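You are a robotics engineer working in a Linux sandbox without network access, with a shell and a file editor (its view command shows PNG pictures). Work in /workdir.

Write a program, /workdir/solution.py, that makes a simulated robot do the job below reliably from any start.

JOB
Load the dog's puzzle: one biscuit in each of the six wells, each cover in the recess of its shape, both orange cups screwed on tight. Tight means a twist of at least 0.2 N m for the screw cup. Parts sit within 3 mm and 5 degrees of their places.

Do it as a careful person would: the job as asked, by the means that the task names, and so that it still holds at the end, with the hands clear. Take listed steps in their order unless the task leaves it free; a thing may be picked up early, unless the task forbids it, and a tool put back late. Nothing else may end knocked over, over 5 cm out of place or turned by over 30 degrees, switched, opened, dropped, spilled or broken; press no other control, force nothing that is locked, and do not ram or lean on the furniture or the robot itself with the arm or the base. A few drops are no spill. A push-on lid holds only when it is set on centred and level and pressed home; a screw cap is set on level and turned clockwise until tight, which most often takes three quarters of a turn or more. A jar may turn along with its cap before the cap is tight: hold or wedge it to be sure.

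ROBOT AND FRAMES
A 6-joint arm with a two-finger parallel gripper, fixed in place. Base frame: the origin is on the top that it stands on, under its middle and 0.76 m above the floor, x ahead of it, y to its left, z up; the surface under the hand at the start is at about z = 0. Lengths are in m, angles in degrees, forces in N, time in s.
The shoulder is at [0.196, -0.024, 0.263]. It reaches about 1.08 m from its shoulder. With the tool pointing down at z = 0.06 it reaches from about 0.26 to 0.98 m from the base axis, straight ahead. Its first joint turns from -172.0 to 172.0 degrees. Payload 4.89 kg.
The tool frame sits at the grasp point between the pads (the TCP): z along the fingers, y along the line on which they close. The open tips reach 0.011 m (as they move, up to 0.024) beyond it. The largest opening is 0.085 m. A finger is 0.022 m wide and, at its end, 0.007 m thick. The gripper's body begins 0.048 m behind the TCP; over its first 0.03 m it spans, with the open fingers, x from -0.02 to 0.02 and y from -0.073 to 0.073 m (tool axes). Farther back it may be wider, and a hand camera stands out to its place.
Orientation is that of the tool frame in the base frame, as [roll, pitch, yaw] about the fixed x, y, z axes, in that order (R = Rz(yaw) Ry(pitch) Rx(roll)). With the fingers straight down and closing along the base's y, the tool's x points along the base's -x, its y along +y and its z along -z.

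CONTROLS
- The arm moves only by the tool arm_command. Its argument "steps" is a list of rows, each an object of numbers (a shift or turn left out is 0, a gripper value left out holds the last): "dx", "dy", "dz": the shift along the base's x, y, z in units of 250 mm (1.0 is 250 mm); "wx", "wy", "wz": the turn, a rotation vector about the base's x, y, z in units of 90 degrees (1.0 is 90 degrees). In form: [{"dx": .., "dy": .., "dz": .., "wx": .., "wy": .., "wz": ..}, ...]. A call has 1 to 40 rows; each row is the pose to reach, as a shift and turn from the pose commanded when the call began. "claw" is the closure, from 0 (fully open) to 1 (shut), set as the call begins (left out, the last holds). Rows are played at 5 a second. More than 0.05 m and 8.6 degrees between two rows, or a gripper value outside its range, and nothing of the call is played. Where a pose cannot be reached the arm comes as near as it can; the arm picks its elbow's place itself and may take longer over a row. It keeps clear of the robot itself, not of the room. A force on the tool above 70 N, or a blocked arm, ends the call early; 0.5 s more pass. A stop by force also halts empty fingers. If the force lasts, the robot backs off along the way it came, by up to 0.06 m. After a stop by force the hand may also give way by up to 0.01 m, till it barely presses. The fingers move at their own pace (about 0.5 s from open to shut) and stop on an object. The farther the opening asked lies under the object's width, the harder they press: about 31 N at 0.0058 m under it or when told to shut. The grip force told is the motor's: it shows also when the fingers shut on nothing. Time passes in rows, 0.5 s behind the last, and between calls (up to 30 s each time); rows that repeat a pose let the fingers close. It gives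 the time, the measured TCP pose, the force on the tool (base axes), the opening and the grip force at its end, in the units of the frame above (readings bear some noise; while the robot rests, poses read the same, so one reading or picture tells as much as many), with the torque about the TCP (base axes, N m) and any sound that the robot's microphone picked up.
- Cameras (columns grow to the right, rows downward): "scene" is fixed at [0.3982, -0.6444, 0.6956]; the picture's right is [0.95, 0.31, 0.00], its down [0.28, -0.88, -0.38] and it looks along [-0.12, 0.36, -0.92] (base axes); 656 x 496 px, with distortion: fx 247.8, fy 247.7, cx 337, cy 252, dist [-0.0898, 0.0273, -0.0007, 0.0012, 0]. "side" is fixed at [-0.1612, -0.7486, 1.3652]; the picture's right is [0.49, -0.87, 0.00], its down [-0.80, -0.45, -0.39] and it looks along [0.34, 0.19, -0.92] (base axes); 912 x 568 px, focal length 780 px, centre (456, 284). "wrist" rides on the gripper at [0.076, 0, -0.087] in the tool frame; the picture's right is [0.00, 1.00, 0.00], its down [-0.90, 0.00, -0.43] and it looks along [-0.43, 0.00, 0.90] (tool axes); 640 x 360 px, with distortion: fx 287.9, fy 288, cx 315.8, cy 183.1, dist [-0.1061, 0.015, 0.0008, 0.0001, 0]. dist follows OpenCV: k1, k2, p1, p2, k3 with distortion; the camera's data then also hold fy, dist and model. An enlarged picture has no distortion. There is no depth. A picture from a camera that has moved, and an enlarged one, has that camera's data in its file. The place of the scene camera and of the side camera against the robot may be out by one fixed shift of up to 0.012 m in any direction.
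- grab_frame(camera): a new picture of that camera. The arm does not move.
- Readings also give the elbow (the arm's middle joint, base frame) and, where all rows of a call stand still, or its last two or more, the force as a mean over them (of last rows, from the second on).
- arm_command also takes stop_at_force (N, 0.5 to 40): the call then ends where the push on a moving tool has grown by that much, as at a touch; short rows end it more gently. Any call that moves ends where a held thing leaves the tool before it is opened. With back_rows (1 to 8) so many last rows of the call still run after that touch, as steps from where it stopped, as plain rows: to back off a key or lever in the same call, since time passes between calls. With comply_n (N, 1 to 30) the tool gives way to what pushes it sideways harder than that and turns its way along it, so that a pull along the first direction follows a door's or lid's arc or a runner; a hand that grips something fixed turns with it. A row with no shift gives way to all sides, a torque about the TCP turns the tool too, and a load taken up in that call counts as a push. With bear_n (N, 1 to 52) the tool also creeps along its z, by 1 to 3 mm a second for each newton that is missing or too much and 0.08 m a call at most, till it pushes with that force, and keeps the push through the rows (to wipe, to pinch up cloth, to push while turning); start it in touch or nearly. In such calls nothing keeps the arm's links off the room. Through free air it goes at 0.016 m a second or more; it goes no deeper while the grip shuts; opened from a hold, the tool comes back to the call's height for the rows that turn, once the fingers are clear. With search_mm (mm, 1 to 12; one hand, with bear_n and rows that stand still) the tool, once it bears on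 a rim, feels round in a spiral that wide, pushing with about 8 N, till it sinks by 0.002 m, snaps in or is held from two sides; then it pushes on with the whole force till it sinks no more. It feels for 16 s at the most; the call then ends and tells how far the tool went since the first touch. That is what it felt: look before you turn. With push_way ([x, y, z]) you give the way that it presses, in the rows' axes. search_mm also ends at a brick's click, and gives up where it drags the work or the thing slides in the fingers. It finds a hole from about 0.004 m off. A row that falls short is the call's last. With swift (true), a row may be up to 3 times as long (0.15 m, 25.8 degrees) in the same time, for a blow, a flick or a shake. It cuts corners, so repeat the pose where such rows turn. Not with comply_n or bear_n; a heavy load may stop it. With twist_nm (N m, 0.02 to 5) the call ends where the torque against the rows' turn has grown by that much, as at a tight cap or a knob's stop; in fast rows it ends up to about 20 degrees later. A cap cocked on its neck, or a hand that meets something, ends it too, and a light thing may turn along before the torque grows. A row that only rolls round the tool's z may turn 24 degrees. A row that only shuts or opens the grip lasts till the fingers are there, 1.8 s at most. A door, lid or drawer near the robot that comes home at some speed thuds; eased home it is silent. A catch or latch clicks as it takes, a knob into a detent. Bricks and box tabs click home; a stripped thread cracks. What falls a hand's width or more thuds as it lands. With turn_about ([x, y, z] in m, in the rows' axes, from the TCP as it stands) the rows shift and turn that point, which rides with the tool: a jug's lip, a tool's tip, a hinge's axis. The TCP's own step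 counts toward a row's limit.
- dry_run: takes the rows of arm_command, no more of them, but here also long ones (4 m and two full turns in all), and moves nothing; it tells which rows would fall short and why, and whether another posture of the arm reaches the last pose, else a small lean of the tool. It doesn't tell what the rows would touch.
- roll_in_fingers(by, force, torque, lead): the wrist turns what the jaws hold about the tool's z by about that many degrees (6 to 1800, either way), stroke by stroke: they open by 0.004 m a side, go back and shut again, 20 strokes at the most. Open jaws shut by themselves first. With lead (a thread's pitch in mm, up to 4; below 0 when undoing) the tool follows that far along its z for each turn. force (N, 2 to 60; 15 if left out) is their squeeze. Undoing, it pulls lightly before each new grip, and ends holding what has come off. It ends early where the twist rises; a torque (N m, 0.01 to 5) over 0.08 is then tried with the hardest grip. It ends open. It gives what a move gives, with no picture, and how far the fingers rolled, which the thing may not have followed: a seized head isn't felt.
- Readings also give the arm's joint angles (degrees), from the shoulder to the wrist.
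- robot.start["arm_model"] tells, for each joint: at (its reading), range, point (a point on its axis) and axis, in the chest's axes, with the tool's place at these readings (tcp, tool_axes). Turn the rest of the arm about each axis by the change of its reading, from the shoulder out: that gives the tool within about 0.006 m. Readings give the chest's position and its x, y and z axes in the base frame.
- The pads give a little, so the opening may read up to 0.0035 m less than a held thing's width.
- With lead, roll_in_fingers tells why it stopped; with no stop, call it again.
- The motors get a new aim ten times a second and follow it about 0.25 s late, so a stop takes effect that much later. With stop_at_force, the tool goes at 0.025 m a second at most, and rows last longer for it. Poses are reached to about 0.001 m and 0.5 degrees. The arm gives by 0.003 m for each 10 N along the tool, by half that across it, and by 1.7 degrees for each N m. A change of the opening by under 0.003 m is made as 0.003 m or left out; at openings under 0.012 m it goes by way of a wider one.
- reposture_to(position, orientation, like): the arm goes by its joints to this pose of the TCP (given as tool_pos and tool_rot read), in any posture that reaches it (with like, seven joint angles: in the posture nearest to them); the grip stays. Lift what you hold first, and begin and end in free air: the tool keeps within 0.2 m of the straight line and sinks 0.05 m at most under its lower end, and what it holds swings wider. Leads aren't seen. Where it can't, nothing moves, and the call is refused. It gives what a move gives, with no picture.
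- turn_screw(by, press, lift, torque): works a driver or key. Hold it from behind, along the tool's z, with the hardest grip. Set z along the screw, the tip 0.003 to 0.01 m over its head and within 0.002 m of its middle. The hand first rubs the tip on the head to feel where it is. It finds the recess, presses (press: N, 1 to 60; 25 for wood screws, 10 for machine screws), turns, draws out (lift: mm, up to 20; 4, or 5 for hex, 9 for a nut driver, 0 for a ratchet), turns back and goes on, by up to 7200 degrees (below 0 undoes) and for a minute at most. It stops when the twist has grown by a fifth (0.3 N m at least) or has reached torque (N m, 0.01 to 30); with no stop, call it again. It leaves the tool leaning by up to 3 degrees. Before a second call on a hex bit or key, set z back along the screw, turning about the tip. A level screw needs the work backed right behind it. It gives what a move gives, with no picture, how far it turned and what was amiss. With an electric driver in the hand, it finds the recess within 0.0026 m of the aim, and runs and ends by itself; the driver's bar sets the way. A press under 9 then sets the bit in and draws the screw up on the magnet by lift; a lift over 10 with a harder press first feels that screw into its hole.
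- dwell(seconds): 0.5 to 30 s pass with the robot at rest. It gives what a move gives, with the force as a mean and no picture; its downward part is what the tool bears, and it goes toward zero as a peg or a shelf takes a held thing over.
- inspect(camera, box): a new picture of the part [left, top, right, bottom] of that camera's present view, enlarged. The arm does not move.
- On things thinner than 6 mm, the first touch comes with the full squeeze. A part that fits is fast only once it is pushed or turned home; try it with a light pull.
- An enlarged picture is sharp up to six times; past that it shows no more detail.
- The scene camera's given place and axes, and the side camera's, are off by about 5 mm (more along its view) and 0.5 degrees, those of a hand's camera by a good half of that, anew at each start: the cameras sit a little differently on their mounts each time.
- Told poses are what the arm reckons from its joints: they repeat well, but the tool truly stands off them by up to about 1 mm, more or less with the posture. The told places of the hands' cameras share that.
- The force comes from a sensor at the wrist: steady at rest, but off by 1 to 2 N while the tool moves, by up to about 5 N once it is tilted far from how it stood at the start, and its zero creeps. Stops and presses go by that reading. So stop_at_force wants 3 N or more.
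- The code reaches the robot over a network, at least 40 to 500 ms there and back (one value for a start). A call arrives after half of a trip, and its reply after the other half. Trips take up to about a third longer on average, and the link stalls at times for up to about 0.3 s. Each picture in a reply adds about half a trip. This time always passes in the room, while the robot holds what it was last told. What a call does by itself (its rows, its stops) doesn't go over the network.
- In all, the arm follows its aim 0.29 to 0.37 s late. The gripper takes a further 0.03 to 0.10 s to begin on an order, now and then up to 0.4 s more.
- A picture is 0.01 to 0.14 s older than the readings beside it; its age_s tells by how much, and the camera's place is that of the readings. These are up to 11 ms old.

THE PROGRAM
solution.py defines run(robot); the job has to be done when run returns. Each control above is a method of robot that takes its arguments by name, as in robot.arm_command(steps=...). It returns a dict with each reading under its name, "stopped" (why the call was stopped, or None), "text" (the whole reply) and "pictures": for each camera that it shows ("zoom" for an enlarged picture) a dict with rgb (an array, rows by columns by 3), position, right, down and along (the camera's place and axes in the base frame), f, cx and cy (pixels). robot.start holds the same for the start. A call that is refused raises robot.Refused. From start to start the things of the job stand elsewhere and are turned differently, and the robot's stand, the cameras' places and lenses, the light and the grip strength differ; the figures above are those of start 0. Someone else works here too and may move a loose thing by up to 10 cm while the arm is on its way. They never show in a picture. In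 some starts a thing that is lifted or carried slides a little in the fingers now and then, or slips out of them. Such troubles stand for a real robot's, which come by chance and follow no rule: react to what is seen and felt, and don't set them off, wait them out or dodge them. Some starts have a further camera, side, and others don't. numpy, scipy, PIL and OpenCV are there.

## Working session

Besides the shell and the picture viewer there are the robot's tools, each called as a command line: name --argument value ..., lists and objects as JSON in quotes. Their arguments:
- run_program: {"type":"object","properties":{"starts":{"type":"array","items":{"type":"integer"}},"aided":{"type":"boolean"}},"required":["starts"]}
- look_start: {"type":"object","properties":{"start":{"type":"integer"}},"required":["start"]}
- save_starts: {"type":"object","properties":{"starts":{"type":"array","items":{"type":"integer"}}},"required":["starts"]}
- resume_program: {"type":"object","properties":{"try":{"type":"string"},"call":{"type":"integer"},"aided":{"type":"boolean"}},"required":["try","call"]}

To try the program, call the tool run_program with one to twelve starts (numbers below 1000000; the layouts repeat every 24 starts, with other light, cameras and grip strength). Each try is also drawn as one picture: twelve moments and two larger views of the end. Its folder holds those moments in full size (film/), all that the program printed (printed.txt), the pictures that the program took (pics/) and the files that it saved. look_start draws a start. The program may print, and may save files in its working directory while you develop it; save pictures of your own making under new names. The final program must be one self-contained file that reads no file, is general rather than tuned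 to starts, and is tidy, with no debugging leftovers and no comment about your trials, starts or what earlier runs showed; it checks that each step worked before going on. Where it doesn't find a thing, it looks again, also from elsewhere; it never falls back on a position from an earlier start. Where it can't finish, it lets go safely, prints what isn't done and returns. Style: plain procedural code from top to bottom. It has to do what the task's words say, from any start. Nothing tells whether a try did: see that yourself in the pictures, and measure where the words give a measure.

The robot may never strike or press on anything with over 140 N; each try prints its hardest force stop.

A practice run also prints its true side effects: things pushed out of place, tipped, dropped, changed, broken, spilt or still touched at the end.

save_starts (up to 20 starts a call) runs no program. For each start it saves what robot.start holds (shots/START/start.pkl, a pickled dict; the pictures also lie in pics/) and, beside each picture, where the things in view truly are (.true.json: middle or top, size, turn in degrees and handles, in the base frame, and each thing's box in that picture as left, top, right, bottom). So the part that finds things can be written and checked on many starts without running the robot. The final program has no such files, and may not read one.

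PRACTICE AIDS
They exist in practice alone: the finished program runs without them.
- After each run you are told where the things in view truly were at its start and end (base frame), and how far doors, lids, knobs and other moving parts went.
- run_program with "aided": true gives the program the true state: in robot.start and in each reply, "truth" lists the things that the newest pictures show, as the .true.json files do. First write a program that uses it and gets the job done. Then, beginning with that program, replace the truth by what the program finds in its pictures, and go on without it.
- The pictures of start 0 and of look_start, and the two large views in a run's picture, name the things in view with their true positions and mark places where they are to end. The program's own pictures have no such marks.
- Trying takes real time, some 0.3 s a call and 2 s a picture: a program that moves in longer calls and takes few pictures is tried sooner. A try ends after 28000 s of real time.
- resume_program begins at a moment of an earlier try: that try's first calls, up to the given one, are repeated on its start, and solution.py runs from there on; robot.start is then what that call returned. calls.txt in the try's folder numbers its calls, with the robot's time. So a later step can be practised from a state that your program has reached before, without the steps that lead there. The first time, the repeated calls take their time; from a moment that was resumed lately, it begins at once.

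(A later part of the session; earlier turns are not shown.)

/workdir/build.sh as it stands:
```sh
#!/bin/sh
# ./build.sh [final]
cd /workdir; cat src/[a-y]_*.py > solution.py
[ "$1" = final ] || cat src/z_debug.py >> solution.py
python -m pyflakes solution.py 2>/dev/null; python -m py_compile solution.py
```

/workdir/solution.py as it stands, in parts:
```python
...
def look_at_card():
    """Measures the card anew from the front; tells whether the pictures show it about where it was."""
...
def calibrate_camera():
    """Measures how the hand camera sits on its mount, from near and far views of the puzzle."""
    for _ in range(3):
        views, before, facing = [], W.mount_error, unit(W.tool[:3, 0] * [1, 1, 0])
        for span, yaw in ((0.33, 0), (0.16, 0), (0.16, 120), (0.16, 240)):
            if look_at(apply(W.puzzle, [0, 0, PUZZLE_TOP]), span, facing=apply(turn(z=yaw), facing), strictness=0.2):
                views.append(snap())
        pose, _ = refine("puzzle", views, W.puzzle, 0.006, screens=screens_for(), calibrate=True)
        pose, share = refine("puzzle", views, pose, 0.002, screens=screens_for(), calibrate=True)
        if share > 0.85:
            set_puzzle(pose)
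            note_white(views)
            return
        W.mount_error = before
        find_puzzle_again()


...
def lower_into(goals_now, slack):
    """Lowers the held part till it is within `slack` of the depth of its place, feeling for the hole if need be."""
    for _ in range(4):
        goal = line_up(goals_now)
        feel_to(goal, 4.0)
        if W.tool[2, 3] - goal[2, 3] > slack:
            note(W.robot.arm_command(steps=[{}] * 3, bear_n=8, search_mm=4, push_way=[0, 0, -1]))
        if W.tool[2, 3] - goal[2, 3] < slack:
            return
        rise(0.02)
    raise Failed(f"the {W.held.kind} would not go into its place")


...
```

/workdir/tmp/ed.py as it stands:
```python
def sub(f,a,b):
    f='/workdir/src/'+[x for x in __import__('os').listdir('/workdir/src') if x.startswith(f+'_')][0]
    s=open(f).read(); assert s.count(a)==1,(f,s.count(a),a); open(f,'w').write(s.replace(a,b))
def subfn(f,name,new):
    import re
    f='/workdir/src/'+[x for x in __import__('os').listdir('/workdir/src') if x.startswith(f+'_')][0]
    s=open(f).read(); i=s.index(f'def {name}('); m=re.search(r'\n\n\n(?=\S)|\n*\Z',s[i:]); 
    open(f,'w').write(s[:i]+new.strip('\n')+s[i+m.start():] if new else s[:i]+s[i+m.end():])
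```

```bash
cd /workdir/tmp && python - <<'EOF'
from ed import *
sub('g','''    for _ in range(3):
        if not look_at_card():''','''    for _ in range(4):
        if not look_at_card():''')
EOF
cd .. && ./build.sh final && awk 'length>120' solution.py | wc -l && wc -l solution.py && cp solution.py tmp/final_045.py && rm -rf tmp/src_045 && cp -r src tmp/src_045
```

```text
0
1874 solution.py
```

run_program --starts '[221,222,223,224,225,226,227,228,229,230,231,235]'

```text
start 221: the program ran to its end; ended at 1358 s after 567 calls; force stops 0; side effects: none; picture: runs/045_start221/film.png
truly, at the start (base frame, m): dog puzzle middle [0.256, -0.508, 0.024], turned 155.0 degrees; bone biscuit middle [0.247, -0.084, 0.016], turned 38.0 degrees; bone biscuit middle [0.224, -0.151, 0.012], turned -47.0 degrees; bone biscuit middle [0.413, -0.085, 0.016], turned 14.0 degrees; bone biscuit middle [0.223, -0.228, 0.012], turned -170.0 degrees; bone biscuit middle [0.381, -0.163, 0.016], turned 131.0 degrees; bone biscuit middle [0.325, -0.264, 0.016], turned 59.0 degrees; square cover middle [0.202, -0.807, 0.016], turned -42.0 degrees; pentagon cover middle [0.405, -0.725, 0.026], turned -90.0 degrees; round cover middle [0.298, -0.825, 0.026], turned -90.0 degrees; hexagon cover middle [0.402, -0.925, 0.026], turned -90.0 degrees; screw cup middle [0.314, -0.744, 0.022], turned 8.0 degrees; screw cup middle [0.402, -0.825, 0.022], turned -90.0 degrees; biscuit board middle [0.338, -0.18, 0.005], turned -90.0 degrees; leaflet middle [0.615, -0.476, 0.133], turned -93.0 degrees
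truly, at the end (base frame, m): dog puzzle middle [0.256, -0.506, 0.024], turned 155.0 degrees; bone biscuit middle [0.237, -0.548, 0.015], turned 7.0 degrees; bone biscuit middle [0.206, -0.231, 0.011], turned -51.0 degrees; bone biscuit middle [0.354, -0.503, 0.015], turned -26.0 degrees; bone biscuit middle [0.276, -0.465, 0.015], turned -132.0 degrees; bone biscuit middle [0.157, -0.508, 0.015], turned 108.0 degrees; bone biscuit middle [0.315, -0.585, 0.015], turned 37.0 degrees; square cover middle [0.316, -0.584, 0.045], turned -26.0 degrees; pentagon cover middle [0.16, -0.511, 0.045], turned -134.0 degrees; round cover middle [0.354, -0.504, 0.045], turned -78.0 degrees; hexagon cover middle [0.402, -0.925, 0.026], turned -90.0 degrees; screw cup middle [0.236, -0.546, 0.048], turned -170.0 degrees; screw cup middle [0.275, -0.465, 0.048], turned 101.0 degrees; cover board middle [0.35, -0.825, 0.005], turned -90.0 degrees; leaflet middle [0.615, -0.476, 0.133], turned -93.0 degrees; biscuit board middle [0.338, -0.18, 0.005], turned -90.0 degrees
At the hexagon well: the biscuit is no longer where it was.
At the hexagon well: no loose biscuit was found.
At the hexagon well: no loose biscuit was found.
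At the round well: the round slipped out of the fingers.
Not done: the biscuit of the hexagon well.
Not done: the cover of the hexagon well.

start 222: the program ran to its end; ended at 879 s after 443 calls; force stops 0; side effects: none; picture: runs/045_start222/film.png
truly, at the start (base frame, m): dog puzzle middle [0.58, 0.156, 0.024], turned 45.0 degrees; bone biscuit middle [0.297, -0.106, 0.016], turned 91.0 degrees; bone biscuit middle [0.445, -0.115, 0.016], turned -27.0 degrees; bone biscuit middle [0.285, -0.174, 0.012], turned 52.0 degrees; bone biscuit middle [0.501, -0.109, 0.006], turned 134.0 degrees; bone biscuit middle [0.351, -0.158, 0.016], turned 85.0 degrees; bone biscuit middle [0.539, -0.071, 0.006], turned 16.0 degrees; square cover middle [0.709, 0.469, 0.021], turned -43.0 degrees; pentagon cover middle [0.645, 0.384, 0.023], turned -44.0 degrees; round cover middle [0.847, 0.212, 0.016], turned 69.0 degrees; hexagon cover middle [0.829, 0.479, 0.026], turned 45.0 degrees; screw cup middle [0.813, 0.311, 0.022], turned -5.0 degrees; screw cup middle [0.759, 0.408, 0.022], turned 45.0 degrees; leaflet middle [0.379, 0.281, 0.133], turned 44.0 degrees; pillar candle middle [0.334, 0.525, 0.067], turned 45.0 degrees; pepper mill middle [0.272, 0.463, 0.09], turned 145.0 degrees
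truly, at the end (base frame, m): dog puzzle middle [0.578, 0.155, 0.024], turned 45.0 degrees; bone biscuit middle [0.609, 0.249, 0.015], turned 168.0 degrees; bone biscuit middle [0.548, 0.06, 0.015], turned 20.0 degrees; bone biscuit middle [0.546, 0.186, 0.015], turned 126.0 degrees; bone biscuit middle [0.483, 0.124, 0.015], turned 157.0 degrees; bone biscuit middle [0.672, 0.185, 0.015], turned 138.0 degrees; bone biscuit middle [0.61, 0.123, 0.015], turned 49.0 degrees; square cover middle [0.484, 0.125, 0.045], turned -45.0 degrees; pentagon cover middle [0.612, 0.249, 0.045], turned -99.0 degrees; round cover middle [0.548, 0.061, 0.045], turned 64.0 degrees; hexagon cover middle [0.672, 0.186, 0.045], turned -15.0 degrees; screw cup middle [0.61, 0.123, 0.048], turned 166.0 degrees; screw cup middle [0.546, 0.187, 0.048], turned -128.0 degrees; leaflet middle [0.378, 0.283, 0.133], turned 44.0 degrees
At the square well: the square is no longer where it was.
The puzzle is loaded.

start 223: the program ran to its end; ended at 841 s after 423 calls; force stops 0; side effects: none; picture: runs/045_start223/film.png
truly, at the start (base frame, m): dog puzzle middle [0.507, -0.36, 0.024], turned -4.0 degrees; bone biscuit middle [0.044, -0.41, 0.006], turned 0.0 degrees; bone biscuit middle [0.144, -0.382, 0.016], turned -56.0 degrees; bone biscuit middle [0.111, -0.313, 0.016], turned 104.0 degrees; bone biscuit middle [0.236, -0.381, 0.016], turned -82.0 degrees; bone biscuit middle [0.198, -0.495, 0.006], turned 111.0 degrees; bone biscuit middle [0.292, -0.35, 0.016], turned -180.0 degrees; square cover middle [0.925, -0.402, 0.026], turned 0.0 degrees; pentagon cover middle [0.725, -0.295, 0.026], turned 0.0 degrees; round cover middle [0.809, -0.299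, 0.026], turned 85.0 degrees; hexagon cover middle [0.925, -0.298, 0.026], turned 0.0 degrees; screw cup middle [0.764, -0.376, 0.022], turned 5.0 degrees; screw cup middle [0.793, -0.487, 0.012], turned -168.0 degrees; pillar candle middle [0.608, 0.085, 0.067], turned 0.0 degrees; pepper mill middle [0.52, 0.085, 0.09], turned 100.0 degrees; pillar candle middle [0.698, 0.082, 0.047], turned -6.0 degrees
truly, at the end (base frame, m): dog puzzle middle [0.506, -0.359, 0.024], turned -3.0 degrees; bone biscuit middle [0.508, -0.314, 0.015], turned 61.0 degrees; bone biscuit middle [0.597, -0.318, 0.015], turned 0.0 degrees; bone biscuit middle [0.591, -0.409, 0.015], turned 151.0 degrees; bone biscuit middle [0.421, -0.309, 0.015], turned -59.0 degrees; bone biscuit middle [0.502, -0.404, 0.015], turned 149.0 degrees; bone biscuit middle [0.415, -0.398, 0.015], turned -150.0 degrees; square cover middle [0.421, -0.309, 0.045], turned -4.0 degrees; pentagon cover middle [0.597, -0.316, 0.045], turned -4.0 degrees; round cover middle [0.416, -0.398, 0.045], turned 39.0 degrees; hexagon cover middle [0.591, -0.409, 0.045], turned -3.0 degrees; screw cup middle [0.503, -0.403, 0.048], turned 177.0 degrees; screw cup middle [0.509, -0.314, 0.048], turned -58.0 degrees; leaflet middle [0.445, -0.132, 0.133], turned 1.0 degrees
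At the near neck well: the cup is no longer where it was.
The puzzle is loaded.

start 224: the program ran to its end; ended at 934 s after 457 calls; force stops 0; side effects: none; picture: runs/045_start224/film.png
truly, at the start (base frame, m): dog puzzle middle [0.52, -0.35, 0.024], turned 0.0 degrees; bone biscuit middle [0.073, -0.238, 0.006], turned 94.0 degrees; bone biscuit middle [0.273, -0.493, 0.006], turned 94.0 degrees; bone biscuit middle [0.054, -0.465, 0.006], turned -148.0 degrees; bone biscuit middle [0.202, -0.356, 0.016], turned -28.0 degrees; bone biscuit middle [0.119, -0.464, 0.012], turned 89.0 degrees; bone biscuit middle [0.347, -0.352, 0.013], turned -65.0 degrees; square cover middle [0.925, -0.402, 0.026], turned 0.0 degrees; pentagon cover middle [0.752, -0.49, 0.016], turned -36.0 degrees; round cover middle [0.825, -0.402, 0.026], turned 0.0 degrees; hexagon cover middle [0.925, -0.298, 0.026], turned 0.0 degrees; screw cup middle [0.733, -0.343, 0.022], turned 123.0 degrees; screw cup middle [0.825, -0.298, 0.022], turned 0.0 degrees; leaflet middle [0.435, -0.098, 0.133], turned -1.0 degrees; cover board middle [0.825, -0.35, 0.005], turned 0.0 degrees; pillar candle middle [0.696, 0.085, 0.047], turned 0.0 degrees
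truly, at the end (base frame, m): dog puzzle middle [0.52, -0.349, 0.024], turned 0.0 degrees; bone biscuit middle [0.607, -0.395, 0.015], turned 178.0 degrees; bone biscuit middle [0.519, -0.305, 0.015], turned 125.0 degrees; bone biscuit middle [0.519, -0.394, 0.015], turned -84.0 degrees; bone biscuit middle [0.607, -0.303, 0.015], turned 31.0 degrees; bone biscuit middle [0.431, -0.394, 0.015], turned 123.0 degrees; bone biscuit middle [0.432, -0.303, 0.015], turned -54.0 degrees; square cover middle [0.432, -0.303, 0.045], turned -91.0 degrees; pentagon cover middle [0.611, -0.304, 0.045], turned -72.0 degrees; round cover middle [0.431, -0.394, 0.045], turned -36.0 degrees; hexagon cover middle [0.607, -0.395, 0.045], turned 0.0 degrees; screw cup middle [0.519, -0.394, 0.048], turned -51.0 degrees; screw cup middle [0.52, -0.304, 0.048], turned 155.0 degrees; leaflet middle [0.433, -0.098, 0.133], turned -1.0 degrees
At the near neck well: the biscuit is no longer where it was.
The puzzle is loaded.

start 225: the program ran to its end; ended at 910 s after 421 calls; force stops 0; side effects: none; picture: runs/045_start225/film.png
truly, at the start (base frame, m): dog puzzle middle [0.52, -0.35, 0.024], turned 0.0 degrees; bone biscuit middle [0.059, -0.406, 0.006], turned 120.0 degrees; bone biscuit middle [0.15, -0.387, 0.016], turned -41.0 degrees; bone biscuit middle [0.272, -0.423, 0.016], turned 147.0 degrees; bone biscuit middle [0.125, -0.28, 0.016], turned 18.0 degrees; bone biscuit middle [0.107, -0.492, 0.006], turned 103.0 degrees; bone biscuit middle [0.221, -0.351, 0.016], turned 18.0 degrees; square cover middle [0.713, -0.492, 0.016], turned 9.0 degrees; pentagon cover middle [0.725, -0.295, 0.026], turned 0.0 degrees; round cover middle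 [0.825, -0.402, 0.026], turned 0.0 degrees; hexagon cover middle [0.925, -0.298, 0.026], turned 0.0 degrees; screw cup middle [0.725, -0.402, 0.022], turned 0.0 degrees; screw cup middle [0.825, -0.298, 0.022], turned 0.0 degrees; biscuit board middle [0.215, -0.35, 0.005], turned 0.0 degrees; leaflet middle [0.466, -0.13, 0.133], turned 0.0 degrees
truly, at the end (base frame, m): dog puzzle middle [0.519, -0.349, 0.024], turned 0.0 degrees; bone biscuit middle [0.431, -0.396, 0.015], turned -177.0 degrees; bone biscuit middle [0.431, -0.304, 0.015], turned 3.0 degrees; bone biscuit middle [0.518, -0.304, 0.015], turned -176.0 degrees; bone biscuit middle [0.608, -0.394, 0.015], turned 57.0 degrees; bone biscuit middle [0.519, -0.394, 0.015], turned 154.0 degrees; bone biscuit middle [0.607, -0.305, 0.015], turned 64.0 degrees; square cover middle [0.431, -0.304, 0.045], turned 0.0 degrees; pentagon cover middle [0.607, -0.3, 0.045], turned 0.0 degrees; round cover middle [0.431, -0.394, 0.045], turned -42.0 degrees; hexagon cover middle [0.607, -0.394, 0.045], turned 0.0 degrees; screw cup middle [0.519, -0.304, 0.048], turned 180.0 degrees; screw cup middle [0.519, -0.394, 0.048], turned 156.0 degrees; leaflet middle [0.465, -0.127, 0.133], turned 0.0 degrees
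The puzzle is loaded.

start 226: the program ran to its end; ended at 1044 s after 435 calls; force stops 0; side effects: none; picture: runs/045_start226/film.png
truly, at the start (base frame, m): dog puzzle middle [0.47, -0.3, 0.024], turned 0.0 degrees; bone biscuit middle [0.085, -0.439, 0.011], turned -178.0 degrees; bone biscuit middle [0.137, -0.271, 0.016], turned 123.0 degrees; bone biscuit middle [0.17, -0.352, 0.016], turned -48.0 degrees; bone biscuit middle [-0.004, -0.389, 0.006], turned 77.0 degrees; bone biscuit middle [0.0, -0.319, 0.006], turned -106.0 degrees; bone biscuit middle [0.253, -0.329, 0.016], turned 48.0 degrees; square cover middle [0.875, -0.352, 0.026], turned 0.0 degrees; pentagon cover middle [0.675, -0.244, 0.026], turned 0.0 degrees; round cover middle [0.675, -0.327, 0.026], turned 22.0 degrees; hexagon cover middle [0.875, -0.248, 0.026], turned 0.0 degrees; screw cup middle [0.691, -0.432, 0.017], turned 48.0 degrees; screw cup middle [0.775, -0.248, 0.022], turned 0.0 degrees; leaflet middle [0.409, -0.048, 0.133], turned -2.0 degrees; pepper mill middle [0.476, 0.133, 0.09], turned 102.0 degrees; pillar candle middle [0.558, 0.135, 0.067], turned 0.0 degrees
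truly, at the end (base frame, m): dog puzzle middle [0.469, -0.298, 0.024], turned -1.0 degrees; bone biscuit middle [0.381, -0.341, 0.015], turned -150.0 degrees; bone biscuit middle [0.554, -0.345, 0.015], turned 178.0 degrees; bone biscuit middle [0.557, -0.255, 0.015], turned 2.0 degrees; bone biscuit middle [0.469, -0.343, 0.015], turned 125.0 degrees; bone biscuit middle [0.381, -0.253, 0.015], turned -59.0 degrees; bone biscuit middle [0.469, -0.254, 0.015], turned 94.0 degrees; square cover middle [0.382, -0.253, 0.045], turned -1.0 degrees; pentagon cover middle [0.557, -0.251, 0.045], turned -1.0 degrees; round cover middle [0.38, -0.342, 0.045], turned 12.0 degrees; hexagon cover middle [0.557, -0.344, 0.045], turned 0.0 degrees; screw cup middle [0.47, -0.253, 0.048], turned -120.0 degrees; screw cup middle [0.469, -0.343, 0.048], turned 157.0 degrees; leaflet middle [0.408, -0.048, 0.133], turned -3.0 degrees
The puzzle is loaded.

start 227: the program ran to its end; ended at 837 s after 389 calls; force stops 0; side effects: none; picture: runs/045_start227/film.png
truly, at the start (base frame, m): dog puzzle middle [0.58, 0.156, 0.024], turned 45.0 degrees; bone biscuit middle [0.368, -0.205, 0.014], turned 126.0 degrees; bone biscuit middle [0.581, -0.045, 0.006], turned -31.0 degrees; bone biscuit middle [0.275, -0.201, 0.006], turned 80.0 degrees; bone biscuit middle [0.356, -0.037, 0.016], turned 63.0 degrees; bone biscuit middle [0.392, 0.023, 0.016], turned 57.0 degrees; bone biscuit middle [0.46, -0.001, 0.016], turned 81.0 degrees; square cover middle [0.903, 0.405, 0.026], turned 45.0 degrees; pentagon cover middle [0.651, 0.386, 0.024], turned -148.0 degrees; round cover middle [0.816, 0.195, 0.016], turned 104.0 degrees; hexagon cover middle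 [0.829, 0.479, 0.026], turned 45.0 degrees; screw cup middle [0.738, 0.317, 0.022], turned 57.0 degrees; screw cup middle [0.759, 0.408, 0.022], turned 45.0 degrees; leaflet middle [0.382, 0.346, 0.133], turned 44.0 degrees
truly, at the end (base frame, m): dog puzzle middle [0.578, 0.155, 0.024], turned 45.0 degrees; bone biscuit middle [0.484, 0.126, 0.015], turned 170.0 degrees; bone biscuit middle [0.545, 0.187, 0.015], turned -9.0 degrees; bone biscuit middle [0.547, 0.062, 0.015], turned 129.0 degrees; bone biscuit middle [0.671, 0.185, 0.015], turned 109.0 degrees; bone biscuit middle [0.61, 0.123, 0.015], turned 69.0 degrees; bone biscuit middle [0.609, 0.249, 0.015], turned 109.0 degrees; square cover middle [0.484, 0.124, 0.045], turned 45.0 degrees; pentagon cover middle [0.609, 0.245, 0.045], turned -171.0 degrees; round cover middle [0.547, 0.061, 0.045], turned 99.0 degrees; hexagon cover middle [0.671, 0.186, 0.045], turned 45.0 degrees; screw cup middle [0.546, 0.187, 0.048], turned -132.0 degrees; screw cup middle [0.609, 0.123, 0.048], turned -158.0 degrees; leaflet middle [0.382, 0.346, 0.133], turned 44.0 degrees; biscuit board middle [0.364, -0.06, 0.005], turned 45.0 degrees; cover board middle [0.796, 0.371, 0.005], turned 45.0 degrees
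At the pentagon well: the biscuit is no longer where it was.
The puzzle is loaded.

start 228: the program ran to its end; ended at 1028 s after 420 calls; force stops 0; side effects: none; picture: runs/045_start228/film.png
truly, at the start (base frame, m): dog puzzle middle [0.47, -0.35, 0.024], turned 0.0 degrees; bone biscuit middle [-0.008, -0.317, 0.006], turned -119.0 degrees; bone biscuit middle [0.303, -0.321, 0.006], turned -87.0 degrees; bone biscuit middle [0.294, -0.452, 0.013], turned 109.0 degrees; bone biscuit middle [0.081, -0.35, 0.016], turned 136.0 degrees; bone biscuit middle [0.184, -0.458, 0.011], turned 180.0 degrees; bone biscuit middle [0.083, -0.463, 0.012], turned 114.0 degrees; square cover middle [0.875, -0.402, 0.026], turned 0.0 degrees; pentagon cover middle [0.675, -0.295, 0.026], turned 0.0 degrees; round cover middle [0.775, -0.402, 0.026], turned 0.0 degrees; hexagon cover middle [0.875, -0.298, 0.026], turned 0.0 degrees; screw cup middle [0.712, -0.478, 0.017], turned -91.0 degrees; screw cup middle [0.775, -0.298, 0.022], turned 0.0 degrees; pillar candle middle [0.558, 0.085, 0.067], turned 0.0 degrees; pepper mill middle [0.47, 0.085, 0.09], turned 100.0 degrees; pillar candle middle [0.651, 0.092, 0.047], turned 5.0 degrees
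truly, at the end (base frame, m): dog puzzle middle [0.467, -0.349, 0.024], turned 0.0 degrees; bone biscuit middle [0.467, -0.303, 0.015], turned -54.0 degrees; bone biscuit middle [0.555, -0.392, 0.015], turned -59.0 degrees; bone biscuit middle [0.379, -0.395, 0.015], turned 125.0 degrees; bone biscuit middle [0.554, -0.304, 0.015], turned -157.0 degrees; bone biscuit middle [0.378, -0.304, 0.015], turned -147.0 degrees; bone biscuit middle [0.467, -0.394, 0.015], turned 154.0 degrees; square cover middle [0.379, -0.304, 0.045], turned 0.0 degrees; pentagon cover middle [0.555, -0.3, 0.045], turned 0.0 degrees; round cover middle [0.378, -0.394, 0.045], turned -29.0 degrees; hexagon cover middle [0.555, -0.394, 0.045], turned 0.0 degrees; screw cup middle [0.467, -0.394, 0.048], turned 98.0 degrees; screw cup middle [0.467, -0.304, 0.048], turned 150.0 degrees; leaflet middle [0.424, -0.079, 0.133], turned 3.0 degrees
The puzzle is loaded.

start 229: the program ran to its end; ended at 1011 s after 469 calls; force stops 0; side effects: none; picture: runs/045_start229/film.png
truly, at the start (base frame, m): dog puzzle middle [0.495, -0.441, 0.024], turned 78.0 degrees; bone biscuit middle [0.05, -0.314, 0.006], turned 32.0 degrees; bone biscuit middle [0.155, -0.316, 0.016], turned -31.0 degrees; bone biscuit middle [0.259, -0.455, 0.014], turned 41.0 degrees; bone biscuit middle [0.096, -0.4, 0.016], turned -15.0 degrees; bone biscuit middle [0.041, -0.412, 0.006], turned 99.0 degrees; bone biscuit middle [0.338, -0.394, 0.016], turned -87.0 degrees; square cover middle [0.859, -0.224, 0.021], turned 87.0 degrees; pentagon cover middle [0.687, -0.296, 0.026], turned -179.0 degrees; round cover middle [0.825, -0.402, 0.026], turned 0.0 degrees; hexagon cover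 middle [0.925, -0.298, 0.026], turned 0.0 degrees; screw cup middle [0.754, -0.492, 0.012], turned 62.0 degrees; screw cup middle [0.767, -0.278, 0.022], turned 173.0 degrees; pepper mill middle [0.527, 0.071, 0.09], turned 100.0 degrees; pillar candle middle [0.612, 0.075, 0.067], turned -2.0 degrees; pillar candle middle [0.7, 0.058, 0.047], turned 3.0 degrees
truly, at the end (base frame, m): dog puzzle middle [0.492, -0.438, 0.024], turned 77.0 degrees; bone biscuit middle [0.537, -0.448, 0.015], turned 83.0 degrees; bone biscuit middle [0.429, -0.514, 0.015], turned -9.0 degrees; bone biscuit middle [0.453, -0.429, 0.015], turned 89.0 degrees; bone biscuit middle [0.555, -0.362, 0.015], turned 48.0 degrees; bone biscuit middle [0.517, -0.534, 0.015], turned 142.0 degrees; bone biscuit middle [0.471, -0.342, 0.015], turned -76.0 degrees; square cover middle [0.429, -0.514, 0.045], turned 77.0 degrees; pentagon cover middle [0.467, -0.345, 0.045], turned 149.0 degrees; round cover middle [0.517, -0.534, 0.045], turned -10.0 degrees; hexagon cover middle [0.556, -0.362, 0.045], turned -43.0 degrees; screw cup middle [0.536, -0.448, 0.048], turned -121.0 degrees; screw cup middle [0.449, -0.428, 0.048], turned -43.0 degrees; leaflet middle [0.406, -0.107, 0.133], turned -7.0 degrees
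The puzzle is loaded.

start 230: the program ran to its end; ended at 1004 s after 429 calls; force stops 0; side effects: none; picture: runs/045_start230/film.png
truly, at the start (base frame, m): dog puzzle middle [0.52, -0.3, 0.024], turned 0.0 degrees; bone biscuit middle [0.15, -0.34, 0.016], turned -145.0 degrees; bone biscuit middle [0.101, -0.388, 0.016], turned 1.0 degrees; bone biscuit middle [0.214, -0.323, 0.016], turned -94.0 degrees; bone biscuit middle [0.336, -0.341, 0.016], turned -78.0 degrees; bone biscuit middle [0.293, -0.385, 0.016], turned 89.0 degrees; bone biscuit middle [0.244, -0.437, 0.006], turned -172.0 degrees; square cover middle [0.925, -0.352, 0.026], turned 0.0 degrees; pentagon cover middle [0.72, -0.186, 0.024], turned -171.0 degrees; round cover middle [0.777, -0.316, 0.026], turned -28.0 degrees; hexagon cover middle [0.925, -0.248, 0.026], turned 0.0 degrees; screw cup middle [0.728, -0.448, 0.012], turned -107.0 degrees; screw cup middle [0.806, -0.227, 0.022], turned -9.0 degrees; leaflet middle [0.415, -0.025, 0.133], turned 1.0 degrees; pepper mill middle [0.526, 0.138, 0.09], turned 97.0 degrees; pillar candle middle [0.608, 0.135, 0.067], turned 0.0 degrees
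truly, at the end (base frame, m): dog puzzle middle [0.518, -0.298, 0.024], turned 0.0 degrees; bone biscuit middle [0.607, -0.254, 0.015], turned -87.0 degrees; bone biscuit middle [0.606, -0.344, 0.015], turned 64.0 degrees; bone biscuit middle [0.518, -0.253, 0.015], turned -58.0 degrees; bone biscuit middle [0.431, -0.252, 0.015], turned -56.0 degrees; bone biscuit middle [0.518, -0.344, 0.015], turned 124.0 degrees; bone biscuit middle [0.429, -0.344, 0.015], turned -146.0 degrees; square cover middle [0.431, -0.252, 0.045], turned 0.0 degrees; pentagon cover middle [0.605, -0.256, 0.045], turned 143.0 degrees; round cover middle [0.43, -0.343, 0.045], turned -51.0 degrees; hexagon cover middle [0.606, -0.343, 0.045], turned 0.0 degrees; screw cup middle [0.518, -0.343, 0.048], turned 62.0 degrees; screw cup middle [0.519, -0.253, 0.048], turned 152.0 degrees; leaflet middle [0.415, -0.025, 0.133], turned 0.0 degrees
The puzzle is loaded.

start 231: the program ran to its end; ended at 857 s after 439 calls; force stops 0; side effects: none; picture: runs/045_start231/film.png
truly, at the start (base frame, m): dog puzzle middle [0.685, 0.044, 0.024], turned -54.0 degrees; bone biscuit middle [0.376, -0.105, 0.016], turned -158.0 degrees; bone biscuit middle [0.524, -0.168, 0.006], turned 48.0 degrees; bone biscuit middle [0.506, -0.096, 0.016], turned -117.0 degrees; bone biscuit middle [0.373, -0.232, 0.016], turned -112.0 degrees; bone biscuit middle [0.48, -0.008, 0.016], turned -55.0 degrees; bone biscuit middle [0.313, -0.181, 0.016], turned -157.0 degrees; square cover middle [0.923, 0.379, 0.026], turned 46.0 degrees; pentagon cover middle [0.685, 0.304, 0.026], turned 128.0 degrees; round cover middle [0.85, 0.286, 0.026], turned -43.0 degrees; hexagon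 cover middle [0.848, 0.451, 0.026], turned 46.0 degrees; screw cup middle [0.759, 0.23, 0.022], turned -79.0 degrees; screw cup middle [0.779, 0.379, 0.022], turned 46.0 degrees; biscuit board middle [0.4, -0.095, 0.005], turned 45.0 degrees
truly, at the end (base frame, m): dog puzzle middle [0.683, 0.043, 0.024], turned -54.0 degrees; bone biscuit middle [0.647, 0.016, 0.015], turned -109.0 degrees; bone biscuit middle [0.772, -0.003, 0.015], turned 70.0 degrees; bone biscuit middle [0.669, 0.141, 0.015], turned -80.0 degrees; bone biscuit middle [0.699, -0.055, 0.015], turned -80.0 degrees; bone biscuit middle [0.72, 0.072, 0.015], turned -51.0 degrees; bone biscuit middle [0.593, 0.088, 0.015], turned -103.0 degrees; square cover middle [0.668, 0.14, 0.045], turned 36.0 degrees; pentagon cover middle [0.768, -0.002, 0.045], turned 90.0 degrees; round cover middle [0.596, 0.088, 0.045], turned -65.0 degrees; hexagon cover middle [0.699, -0.055, 0.045], turned 6.0 degrees; screw cup middle [0.647, 0.017, 0.048], turned 105.0 degrees; screw cup middle [0.72, 0.069, 0.048], turned -139.0 degrees; cover board middle [0.816, 0.343, 0.005], turned 46.0 degrees; leaflet middle [0.412, 0.284, 0.133], turned 42.0 degrees; biscuit board middle [0.4, -0.095, 0.005], turned 45.0 degrees
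At the far neck well: the biscuit slipped out of the fingers.
The puzzle is loaded.

start 235: the program ran to its end; ended at 1016 s after 499 calls; force stops 0; side effects: none; picture: runs/045_start235/film.png
truly, at the start (base frame, m): dog puzzle middle [0.634, 0.029, 0.024], turned 121.0 degrees; bone biscuit middle [0.366, -0.048, 0.016], turned -150.0 degrees; bone biscuit middle [0.442, -0.043, 0.016], turned -76.0 degrees; bone biscuit middle [0.254, -0.213, 0.012], turned -99.0 degrees; bone biscuit middle [0.493, -0.137, 0.006], turned -73.0 degrees; bone biscuit middle [0.397, -0.111, 0.016], turned 24.0 degrees; bone biscuit middle [0.414, -0.207, 0.006], turned -153.0 degrees; square cover middle [0.868, 0.37, 0.026], turned 45.0 degrees; pentagon cover middle [0.629, 0.315, 0.026], turned -29.0 degrees; round cover middle [0.767, 0.301, 0.026], turned 29.0 degrees; hexagon cover middle [0.794, 0.443, 0.026], turned 45.0 degrees; screw cup middle [0.82, 0.185, 0.012], turned -100.0 degrees; screw cup middle [0.723, 0.373, 0.022], turned 45.0 degrees; pillar candle middle [0.369, 0.548, 0.047], turned 46.0 degrees; dinner plate middle [0.587, 0.587, 0.013], turned 135.0 degrees; pillar candle middle [0.296, 0.496, 0.067], turned 44.0 degrees
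truly, at the end (base frame, m): dog puzzle middle [0.633, 0.027, 0.024], turned 118.0 degrees; bone biscuit middle [0.672, 0.048, 0.015], turned -149.0 degrees; bone biscuit middle [0.714, -0.029, 0.015], turned -59.0 degrees; bone biscuit middle [0.593, 0.006, 0.015], turned -28.0 degrees; bone biscuit middle [0.552, 0.084, 0.015], turned -58.0 degrees; bone biscuit middle [0.635, -0.071, 0.015], turned 31.0 degrees; bone biscuit middle [0.633, 0.125, 0.015], turned -115.0 degrees; square cover middle [0.635, -0.072, 0.045], turned 28.0 degrees; pentagon cover middle [0.554, 0.086, 0.045], turned -26.0 degrees; round cover middle [0.714, -0.029, 0.045], turned 7.0 degrees; hexagon cover middle [0.632, 0.126, 0.045], turned 58.0 degrees; screw cup middle [0.594, 0.006, 0.048], turned 64.0 degrees; screw cup middle [0.673, 0.048, 0.048], turned -147.0 degrees
At the near neck well: the biscuit is no longer where it was.
At the near neck well: the biscuit slipped out of the fingers.
The puzzle is loaded.
```

```bash
cd /workdir; ls runs/045_start221 runs/045_start221/pics | head -20; ls runs/045_start221/pics/*.png | wc -l; sed -n 1,236p src/e_find.py
```

```text
runs/045_start221:
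calls.txt
film
film.png
pics
printed.txt
solution.py

runs/045_start221/pics:
000_scene.json
000_scene.png
000_side.json
000_side.png
000_wrist.json
000_wrist.png
003_wrist.json
003_wrist.png
006_wrist.json
006_wrist.png
008_wrist.json
156
# ---------------------------------------------------------------- finding the parts

# The range of hue angles of each kind, which glare hardly changes, and the log colour of the puzzle's wood.
HUES = {"square": (-25, 25), "pentagon": (115, 178), "round": (73, 105), "hexagon": (-165, -105),
        "cup": (33, 72), "biscuit": (50, 76)}
WOOD = np.array([0.17, 0.07, -0.16])


def colours_at(view, points):
    return sample(view.image, project(view, points)[None])[0]


def looks_like(kind, pose, view):
    """Whether a part at this pose has the hue of its kind; glare may bleach its top, but then not its wall."""
    ring = circle(1.0, 12)[0] * ((0.014, 0.004) if kind == "biscuit" else 0.021)
    spots = [[*(scale * at), height] for at in ring for scale, height in ((1.0, TOPS[kind]), (1.2, 0.004))]
    red, green, blue = (colours_at(view, apply(pose, spots)) - W.white).T
    tints = np.c_[green - blue, red - green]
    tint = np.median(tints[np.argsort(-np.linalg.norm(tints, axis=1))[:9]], axis=0)
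    return HUES[kind][0] < np.degrees(np.arctan2(*tint)) < HUES[kind][1] and np.linalg.norm(tint) > 0.25


def gap_to_puzzle(points):
    return gap_to(placed(W.puzzle, puzzle_solids())[0], points)


def on_puzzle(points):
    return gap_to_puzzle(points * [1, 1, 0]) < 0


def in_work_area(point, margin=0.0):
    """Whether a point is on the table round the puzzle; farther out, and behind the card, stand chairs."""
    (across, back, _), (middle, _, _) = apply(inverse(W.card), [point, W.puzzle[:3, 3]])
    return abs(across - middle) < 0.65 - margin and -0.58 + margin < back < 0.16 - margin


def ground_under(point):
    """The height of what a thing at this point would lie on."""
    if on_puzzle(point):
        return PUZZLE_TOP
    boards = [placed(pose, [prop_solid(name)])[0] for name, pose in W.props.items()]
    return BOARD_TOP if any(gap_to(board, point * [1, 1, 0]) < 0 for board in boards) else 0.0


def screens_for(part=None):
    """What can stand between the camera and a thing."""
    screens = STAND + card_solids()
    for other in W.parts:
        if other is not part and other.score > 0.35:
            screens += placed(W.tool @ W.grip if other is W.held else other.pose, part_solids(other.kind))
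    return screens


def likely_spots(kind, view, centre, half):
    """Points near the centre where a patch of the kind's colour stands out, the plainest first."""
    step = 0.002
    span = np.arange(-half, half, step)
    grid = np.dstack([*np.meshgrid(span + centre[0], span + centre[1]), np.zeros((len(span), len(span)))])
    wooden = on_puzzle(grid)
    grid[..., 2] = TOPS[kind] + np.where(wooden, PUZZLE_TOP, 0.8 * BOARD_TOP)
    pixels = project(view, grid)
    size = (0.005 if kind == "biscuit" else 0.016) / step
    colours = sample(view.image, pixels)
    patches = cv2.GaussianBlur(colours, (0, 0), size) - cv2.GaussianBlur(colours, (0, 0), 2.5 * size)
    # A biscuit is lighter than the table, but against the puzzle's wood it is only more orange.
    relief = np.where(wooden, patches @ TINTS["cup" if kind == "biscuit" else kind], patches @ TINTS[kind])
    peaks = (relief == cv2.dilate(relief, np.ones((17, 17)))) & (relief > 0.04) & in_picture(view, pixels, 8)
    spots = grid[peaks][np.argsort(-relief[peaks])]
    return spots[~hidden(spots, view.camera[:3, 3], view.hand + STAND + card_solids(), 0.002)]


def tilts_of(pose, kind):
    """The pose, and others with the top in the same place but leaning."""
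    top, angles = shift(z=TOPS[kind]), (15, 30, 42) if kind == "biscuit" else (8, 16)
    leans = [(0, 0)] + [angle * way for angle in angles for way in circle(1, 8)[0]]
    return np.array([pose @ top @ shift(*offset) @ turn(*lean) @ inverse(top) for lean in leans
                     for offset in product((-0.003, 0, 0.003), repeat=2)])


def fit_rim(kind, views, place, screens):
    """Fits a part that may lie any way up near a place; gives the pose that has its top uppermost, and the score."""
    sides = COVERS[kind][0] if kind in COVERS else 0
    yaws = range(0, 360 // sides, 120 // sides) if sides else (0, 90) if kind == "biscuit" else (0,)
    angles = list(product(range(0, 360, 20), range(0, 91, 18), yaws))
    poses = np.tile(np.eye(4), (len(angles), 1, 1))
    poses[:, :3, :3] = Rotation.from_euler("ZXZ", angles, degrees=True).as_matrix()
    poses = poses @ shift(z=-TOPS[kind] / 2)
    lowest = (poses[:, 2, :3] @ EDGES[f"{kind} rim"][:, :3].T).min(axis=1)
    poses[:, 2, 3] = ground_under(place) - lowest
    step = 0.004 if kind == "biscuit" else 0.009
    poses = np.concatenate([shift(*place[:2] + offset) @ poses for offset in product((-step, 0, step), repeat=2)])
    pose, score = search(f"{kind} rim", views, poses, 0.6 * step, 0.001, FREE, screens)
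    return max(pose, flipped(pose, kind), key=lambda pose: pose[2, 2]), score


def flipped(pose, kind):
    return pose @ shift(z=TOPS[kind]) @ turn(y=180)


def sightings(kind, view, centre, half):
    """Level poses where a part of this kind might lie; by the puzzle's edge it may lie on top or below."""
    eye = view.camera[:3, 3]
    for spot in likely_spots(kind, view, centre, half)[:24 if kind == "biscuit" else 5]:
        for ground in {ground_under(spot), PUZZLE_TOP}:
            place = spot + (eye - spot) * (ground + TOPS[kind] - spot[2]) / (eye - spot)[2]
            if (ground == ground_under(spot) or on_puzzle(place)) and in_work_area(place):
                yield shift(place[0], place[1], ground)


def parts_in(view, kind, centre, half):
    """The parts of this kind that the view shows near the centre, each with its score."""
    found, screens = [], STAND + card_solids()
    for rank, sighting in enumerate(sightings(kind, view, centre, half)):
        # The wells and their painted outlines can pass for parts, so more is asked of a part on the puzzle.
        least = (0.3 if kind == "biscuit" else 0.42) + 0.09 * (sighting[2, 3] == PUZZLE_TOP)
        poses = (pose_grid(sighting, 0.009, 0.003, range(0, 180, 12)) if kind == "biscuit"
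                 else pose_grid(sighting, 0.032, 0.004, range(0, 90, 15)))
        pose, score = search(kind, [view], poses, 0.003, 0.0015, screens=screens)
        if score > least / 3:
            pose, score = search(kind, [view], tilts_of(pose, kind), 0.0025, 0.0008, TILTED, screens)
        if score < least and W.strays[kind] and rank < 12:
            pose, score = fit_rim(kind, [view], sighting[:3, 3], screens)
            score -= 0.1
        if score > least and looks_like(kind, pose, view) and gap_to_puzzle(apply(pose, [0, 0, TOPS[kind]])) > 0.005:
            found.append(SimpleNamespace(kind=kind, pose=pose, score=score, well=None, misses=[]))
    return found


def note_parts(view, centre, half):
    """Brings the list of loose parts up to date with what the view shows near the centre."""
    def apart(a, b):
        return np.linalg.norm(a.pose[:2, 3] - b.pose[:2, 3])

    def in_sight(part):
        spot = apply(part.pose, [[0, 0, TOPS[part.kind]]])
        return (abs(spot[0, :2] - centre[:2]).max() < half - 0.02 and in_picture(view, project(view, spot), 25)[0]
                and not hidden(spot, view.camera[:3, 3], view.hand + STAND + card_solids(), 0.01)[0])

    def same_place(a, b):
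        if b.well and a.kind != b.kind:
            return False
        return apart(a, b) < (0.018 if a.kind == b.kind == "biscuit" and not b.well else 0.034)

    wanted = [kind for kind in TOPS if sum(part.kind == kind for part in W.parts if part.well) < COUNTS.get(kind, 1)]
    fresh = [part for kind in wanted for part in parts_in(view, kind, centre, half)]
    known, W.parts = loose(), [part for part in W.parts if part.well or part is W.held]
    for part in sorted(fresh, key=lambda part: -part.score) + [part for part in known if not in_sight(part)]:
        if not any(same_place(part, other) for other in W.parts):
            part.misses = next((old.misses for old in known if old.kind == part.kind and apart(old, part) < 0.01), [])
            W.parts.append(part)


def loose(kind=None):
    """The loose parts, or those of one kind: first what is in the way on the puzzle, then the surest."""
    parts = [part for part in W.parts if kind in (None, part.kind) and not part.well and part is not W.held]
    return sorted(parts, key=lambda part: 0.2 * len(part.misses) - part.score - 0.4 * on_puzzle(part.pose[:3, 3]))


def note_props(view, centre):
    """Looks for the boards and the plate near the centre of a wide view."""
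    screens = screens_for() + placed(W.puzzle, puzzle_solids())
    for names, half, yaws in ((list(BOARD_SIZES), 0.17, range(0, 180, 6)), (["plate"], 0.45, [0])):
        poses = pose_grid(shift(*centre[:2]), half, 0.015, yaws)
        fits = [(*search(name, [view], poses, 0.01, 0.002, screens=screens), name) for name in names]
        pose, score, name = max(fits, key=lambda fit: fit[1])
        if score > max(0.2 if name == "plate" else 0.15, W.prop_scores.get(name, 0)):
            W.props[name], W.prop_scores[name] = refine(name, [view], pose, 0.004, screens=screens)[0], score


def survey(point, span, props=False):
    """Looks down on a point of the table and notes what lies round it."""
    if not look_at(point, span):
        return False
    view = snap()
    if props:
        note_props(view, point)
    note_parts(view, point, 0.8 * span)
    return True


def lookouts():
    """Points round the puzzle to look for parts at; first those to either side of it, as seen from the card."""
    frame = shift(*W.puzzle[:2, 3])
    frame[:3, :3] = W.card[:3, :3]
    spots = [(0.33, 0), (-0.33, 0), (0, 0), (0.3, -0.2), (-0.3, -0.2), (0.45, 0.1), (-0.45, 0.1), (0, -0.28),
             (0.3, 0.25), (-0.3, 0.25), (0.55, -0.15), (-0.55, -0.15)]
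    return [apply(frame, [*spot, 0]) for spot in spots]


def close_look(part):
    return snap_close(apply(part.pose, [0, 0, 0.01]), 0.036 if part.kind == "biscuit" else 0.05)


def measure_part(part, views):
    """Fits a part's whole pose to close views; tells whether they show it there."""
    kind, screens = part.kind, screens_for(part)
    poses = np.concatenate([tilts_of(levelled(part.pose), kind), [part.pose]])
    pose, score = search(kind, views, poses, 0.0025, 0.0004, FREE, screens)
    pose, share = refine(kind, views, pose, 0.001, FREE, screens)
    # From above a small tilt hardly shows, so a part is taken to lie flat where it can and where that fits as well.
    ground, flat = ground_under(pose[:3, 3]), levelled(pose)
    flat[2, 3] = ground
    flat, flat_score = search(kind, views, pose_grid(flat, 0.008, 0.002, (-6, 0, 6)), 0.002, 0.0004, FLAT, screens)
    flat, flat_share = refine(kind, views, flat, 0.001, FLAT, screens)
    underside = apply(flat, 1.05 * EDGES[kind][::2, :3])
    if flat_share > share - 0.04 and max(map(ground_under, underside)) <= ground:
        pose, score = flat, max(score, flat_score)
    # The part may have been moved between the views, so the newest one has to show it.
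    share = refine(kind, views[-1:], pose, 0.001, FLAT, screens)[1]
    if score < (0.18 if kind == "biscuit" else 0.4) or share < 0.55 or pose[2, 3] < ground - 0.01:
        return False
    part.pose = pose
    return True


def shows_top(part, view):
    """Whether the view shows the knob or the dots that the part has on its top."""
    poses = np.array([part.pose @ turn(z=yaw) for yaw in range(0, 60 if part.kind == "cup" else 1, 4)])
    return search(f"{part.kind} top", [view], poses, 0.0015, 0.0005)[1] > 0.22


def measure_fallen(part):
    """Fits the pose of a part that may have fallen over to views from all round; tells whether they show it."""
    kind, place = part.kind, apply(part.pose, [0, 0, TOPS[part.kind] / 2])
    views = [snap()] + [snap() for way in circle(0.8, 3)[0] if look_at(place, 0.19, [*way, -1])]
    part.pose, score = fit_rim(kind, views, place, screens_for(part))
    if score < 0.5:
        return False
    look_at(apply(part.pose, [0, 0, TOPS[kind]]), 0.19, -part.pose[:3, 2])
    if not shows_top(part, close_look(part)):
        part.pose = flipped(part.pose, kind)
    return True


# ---------------------------------------------------------------- finding the puzzle and the card
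```

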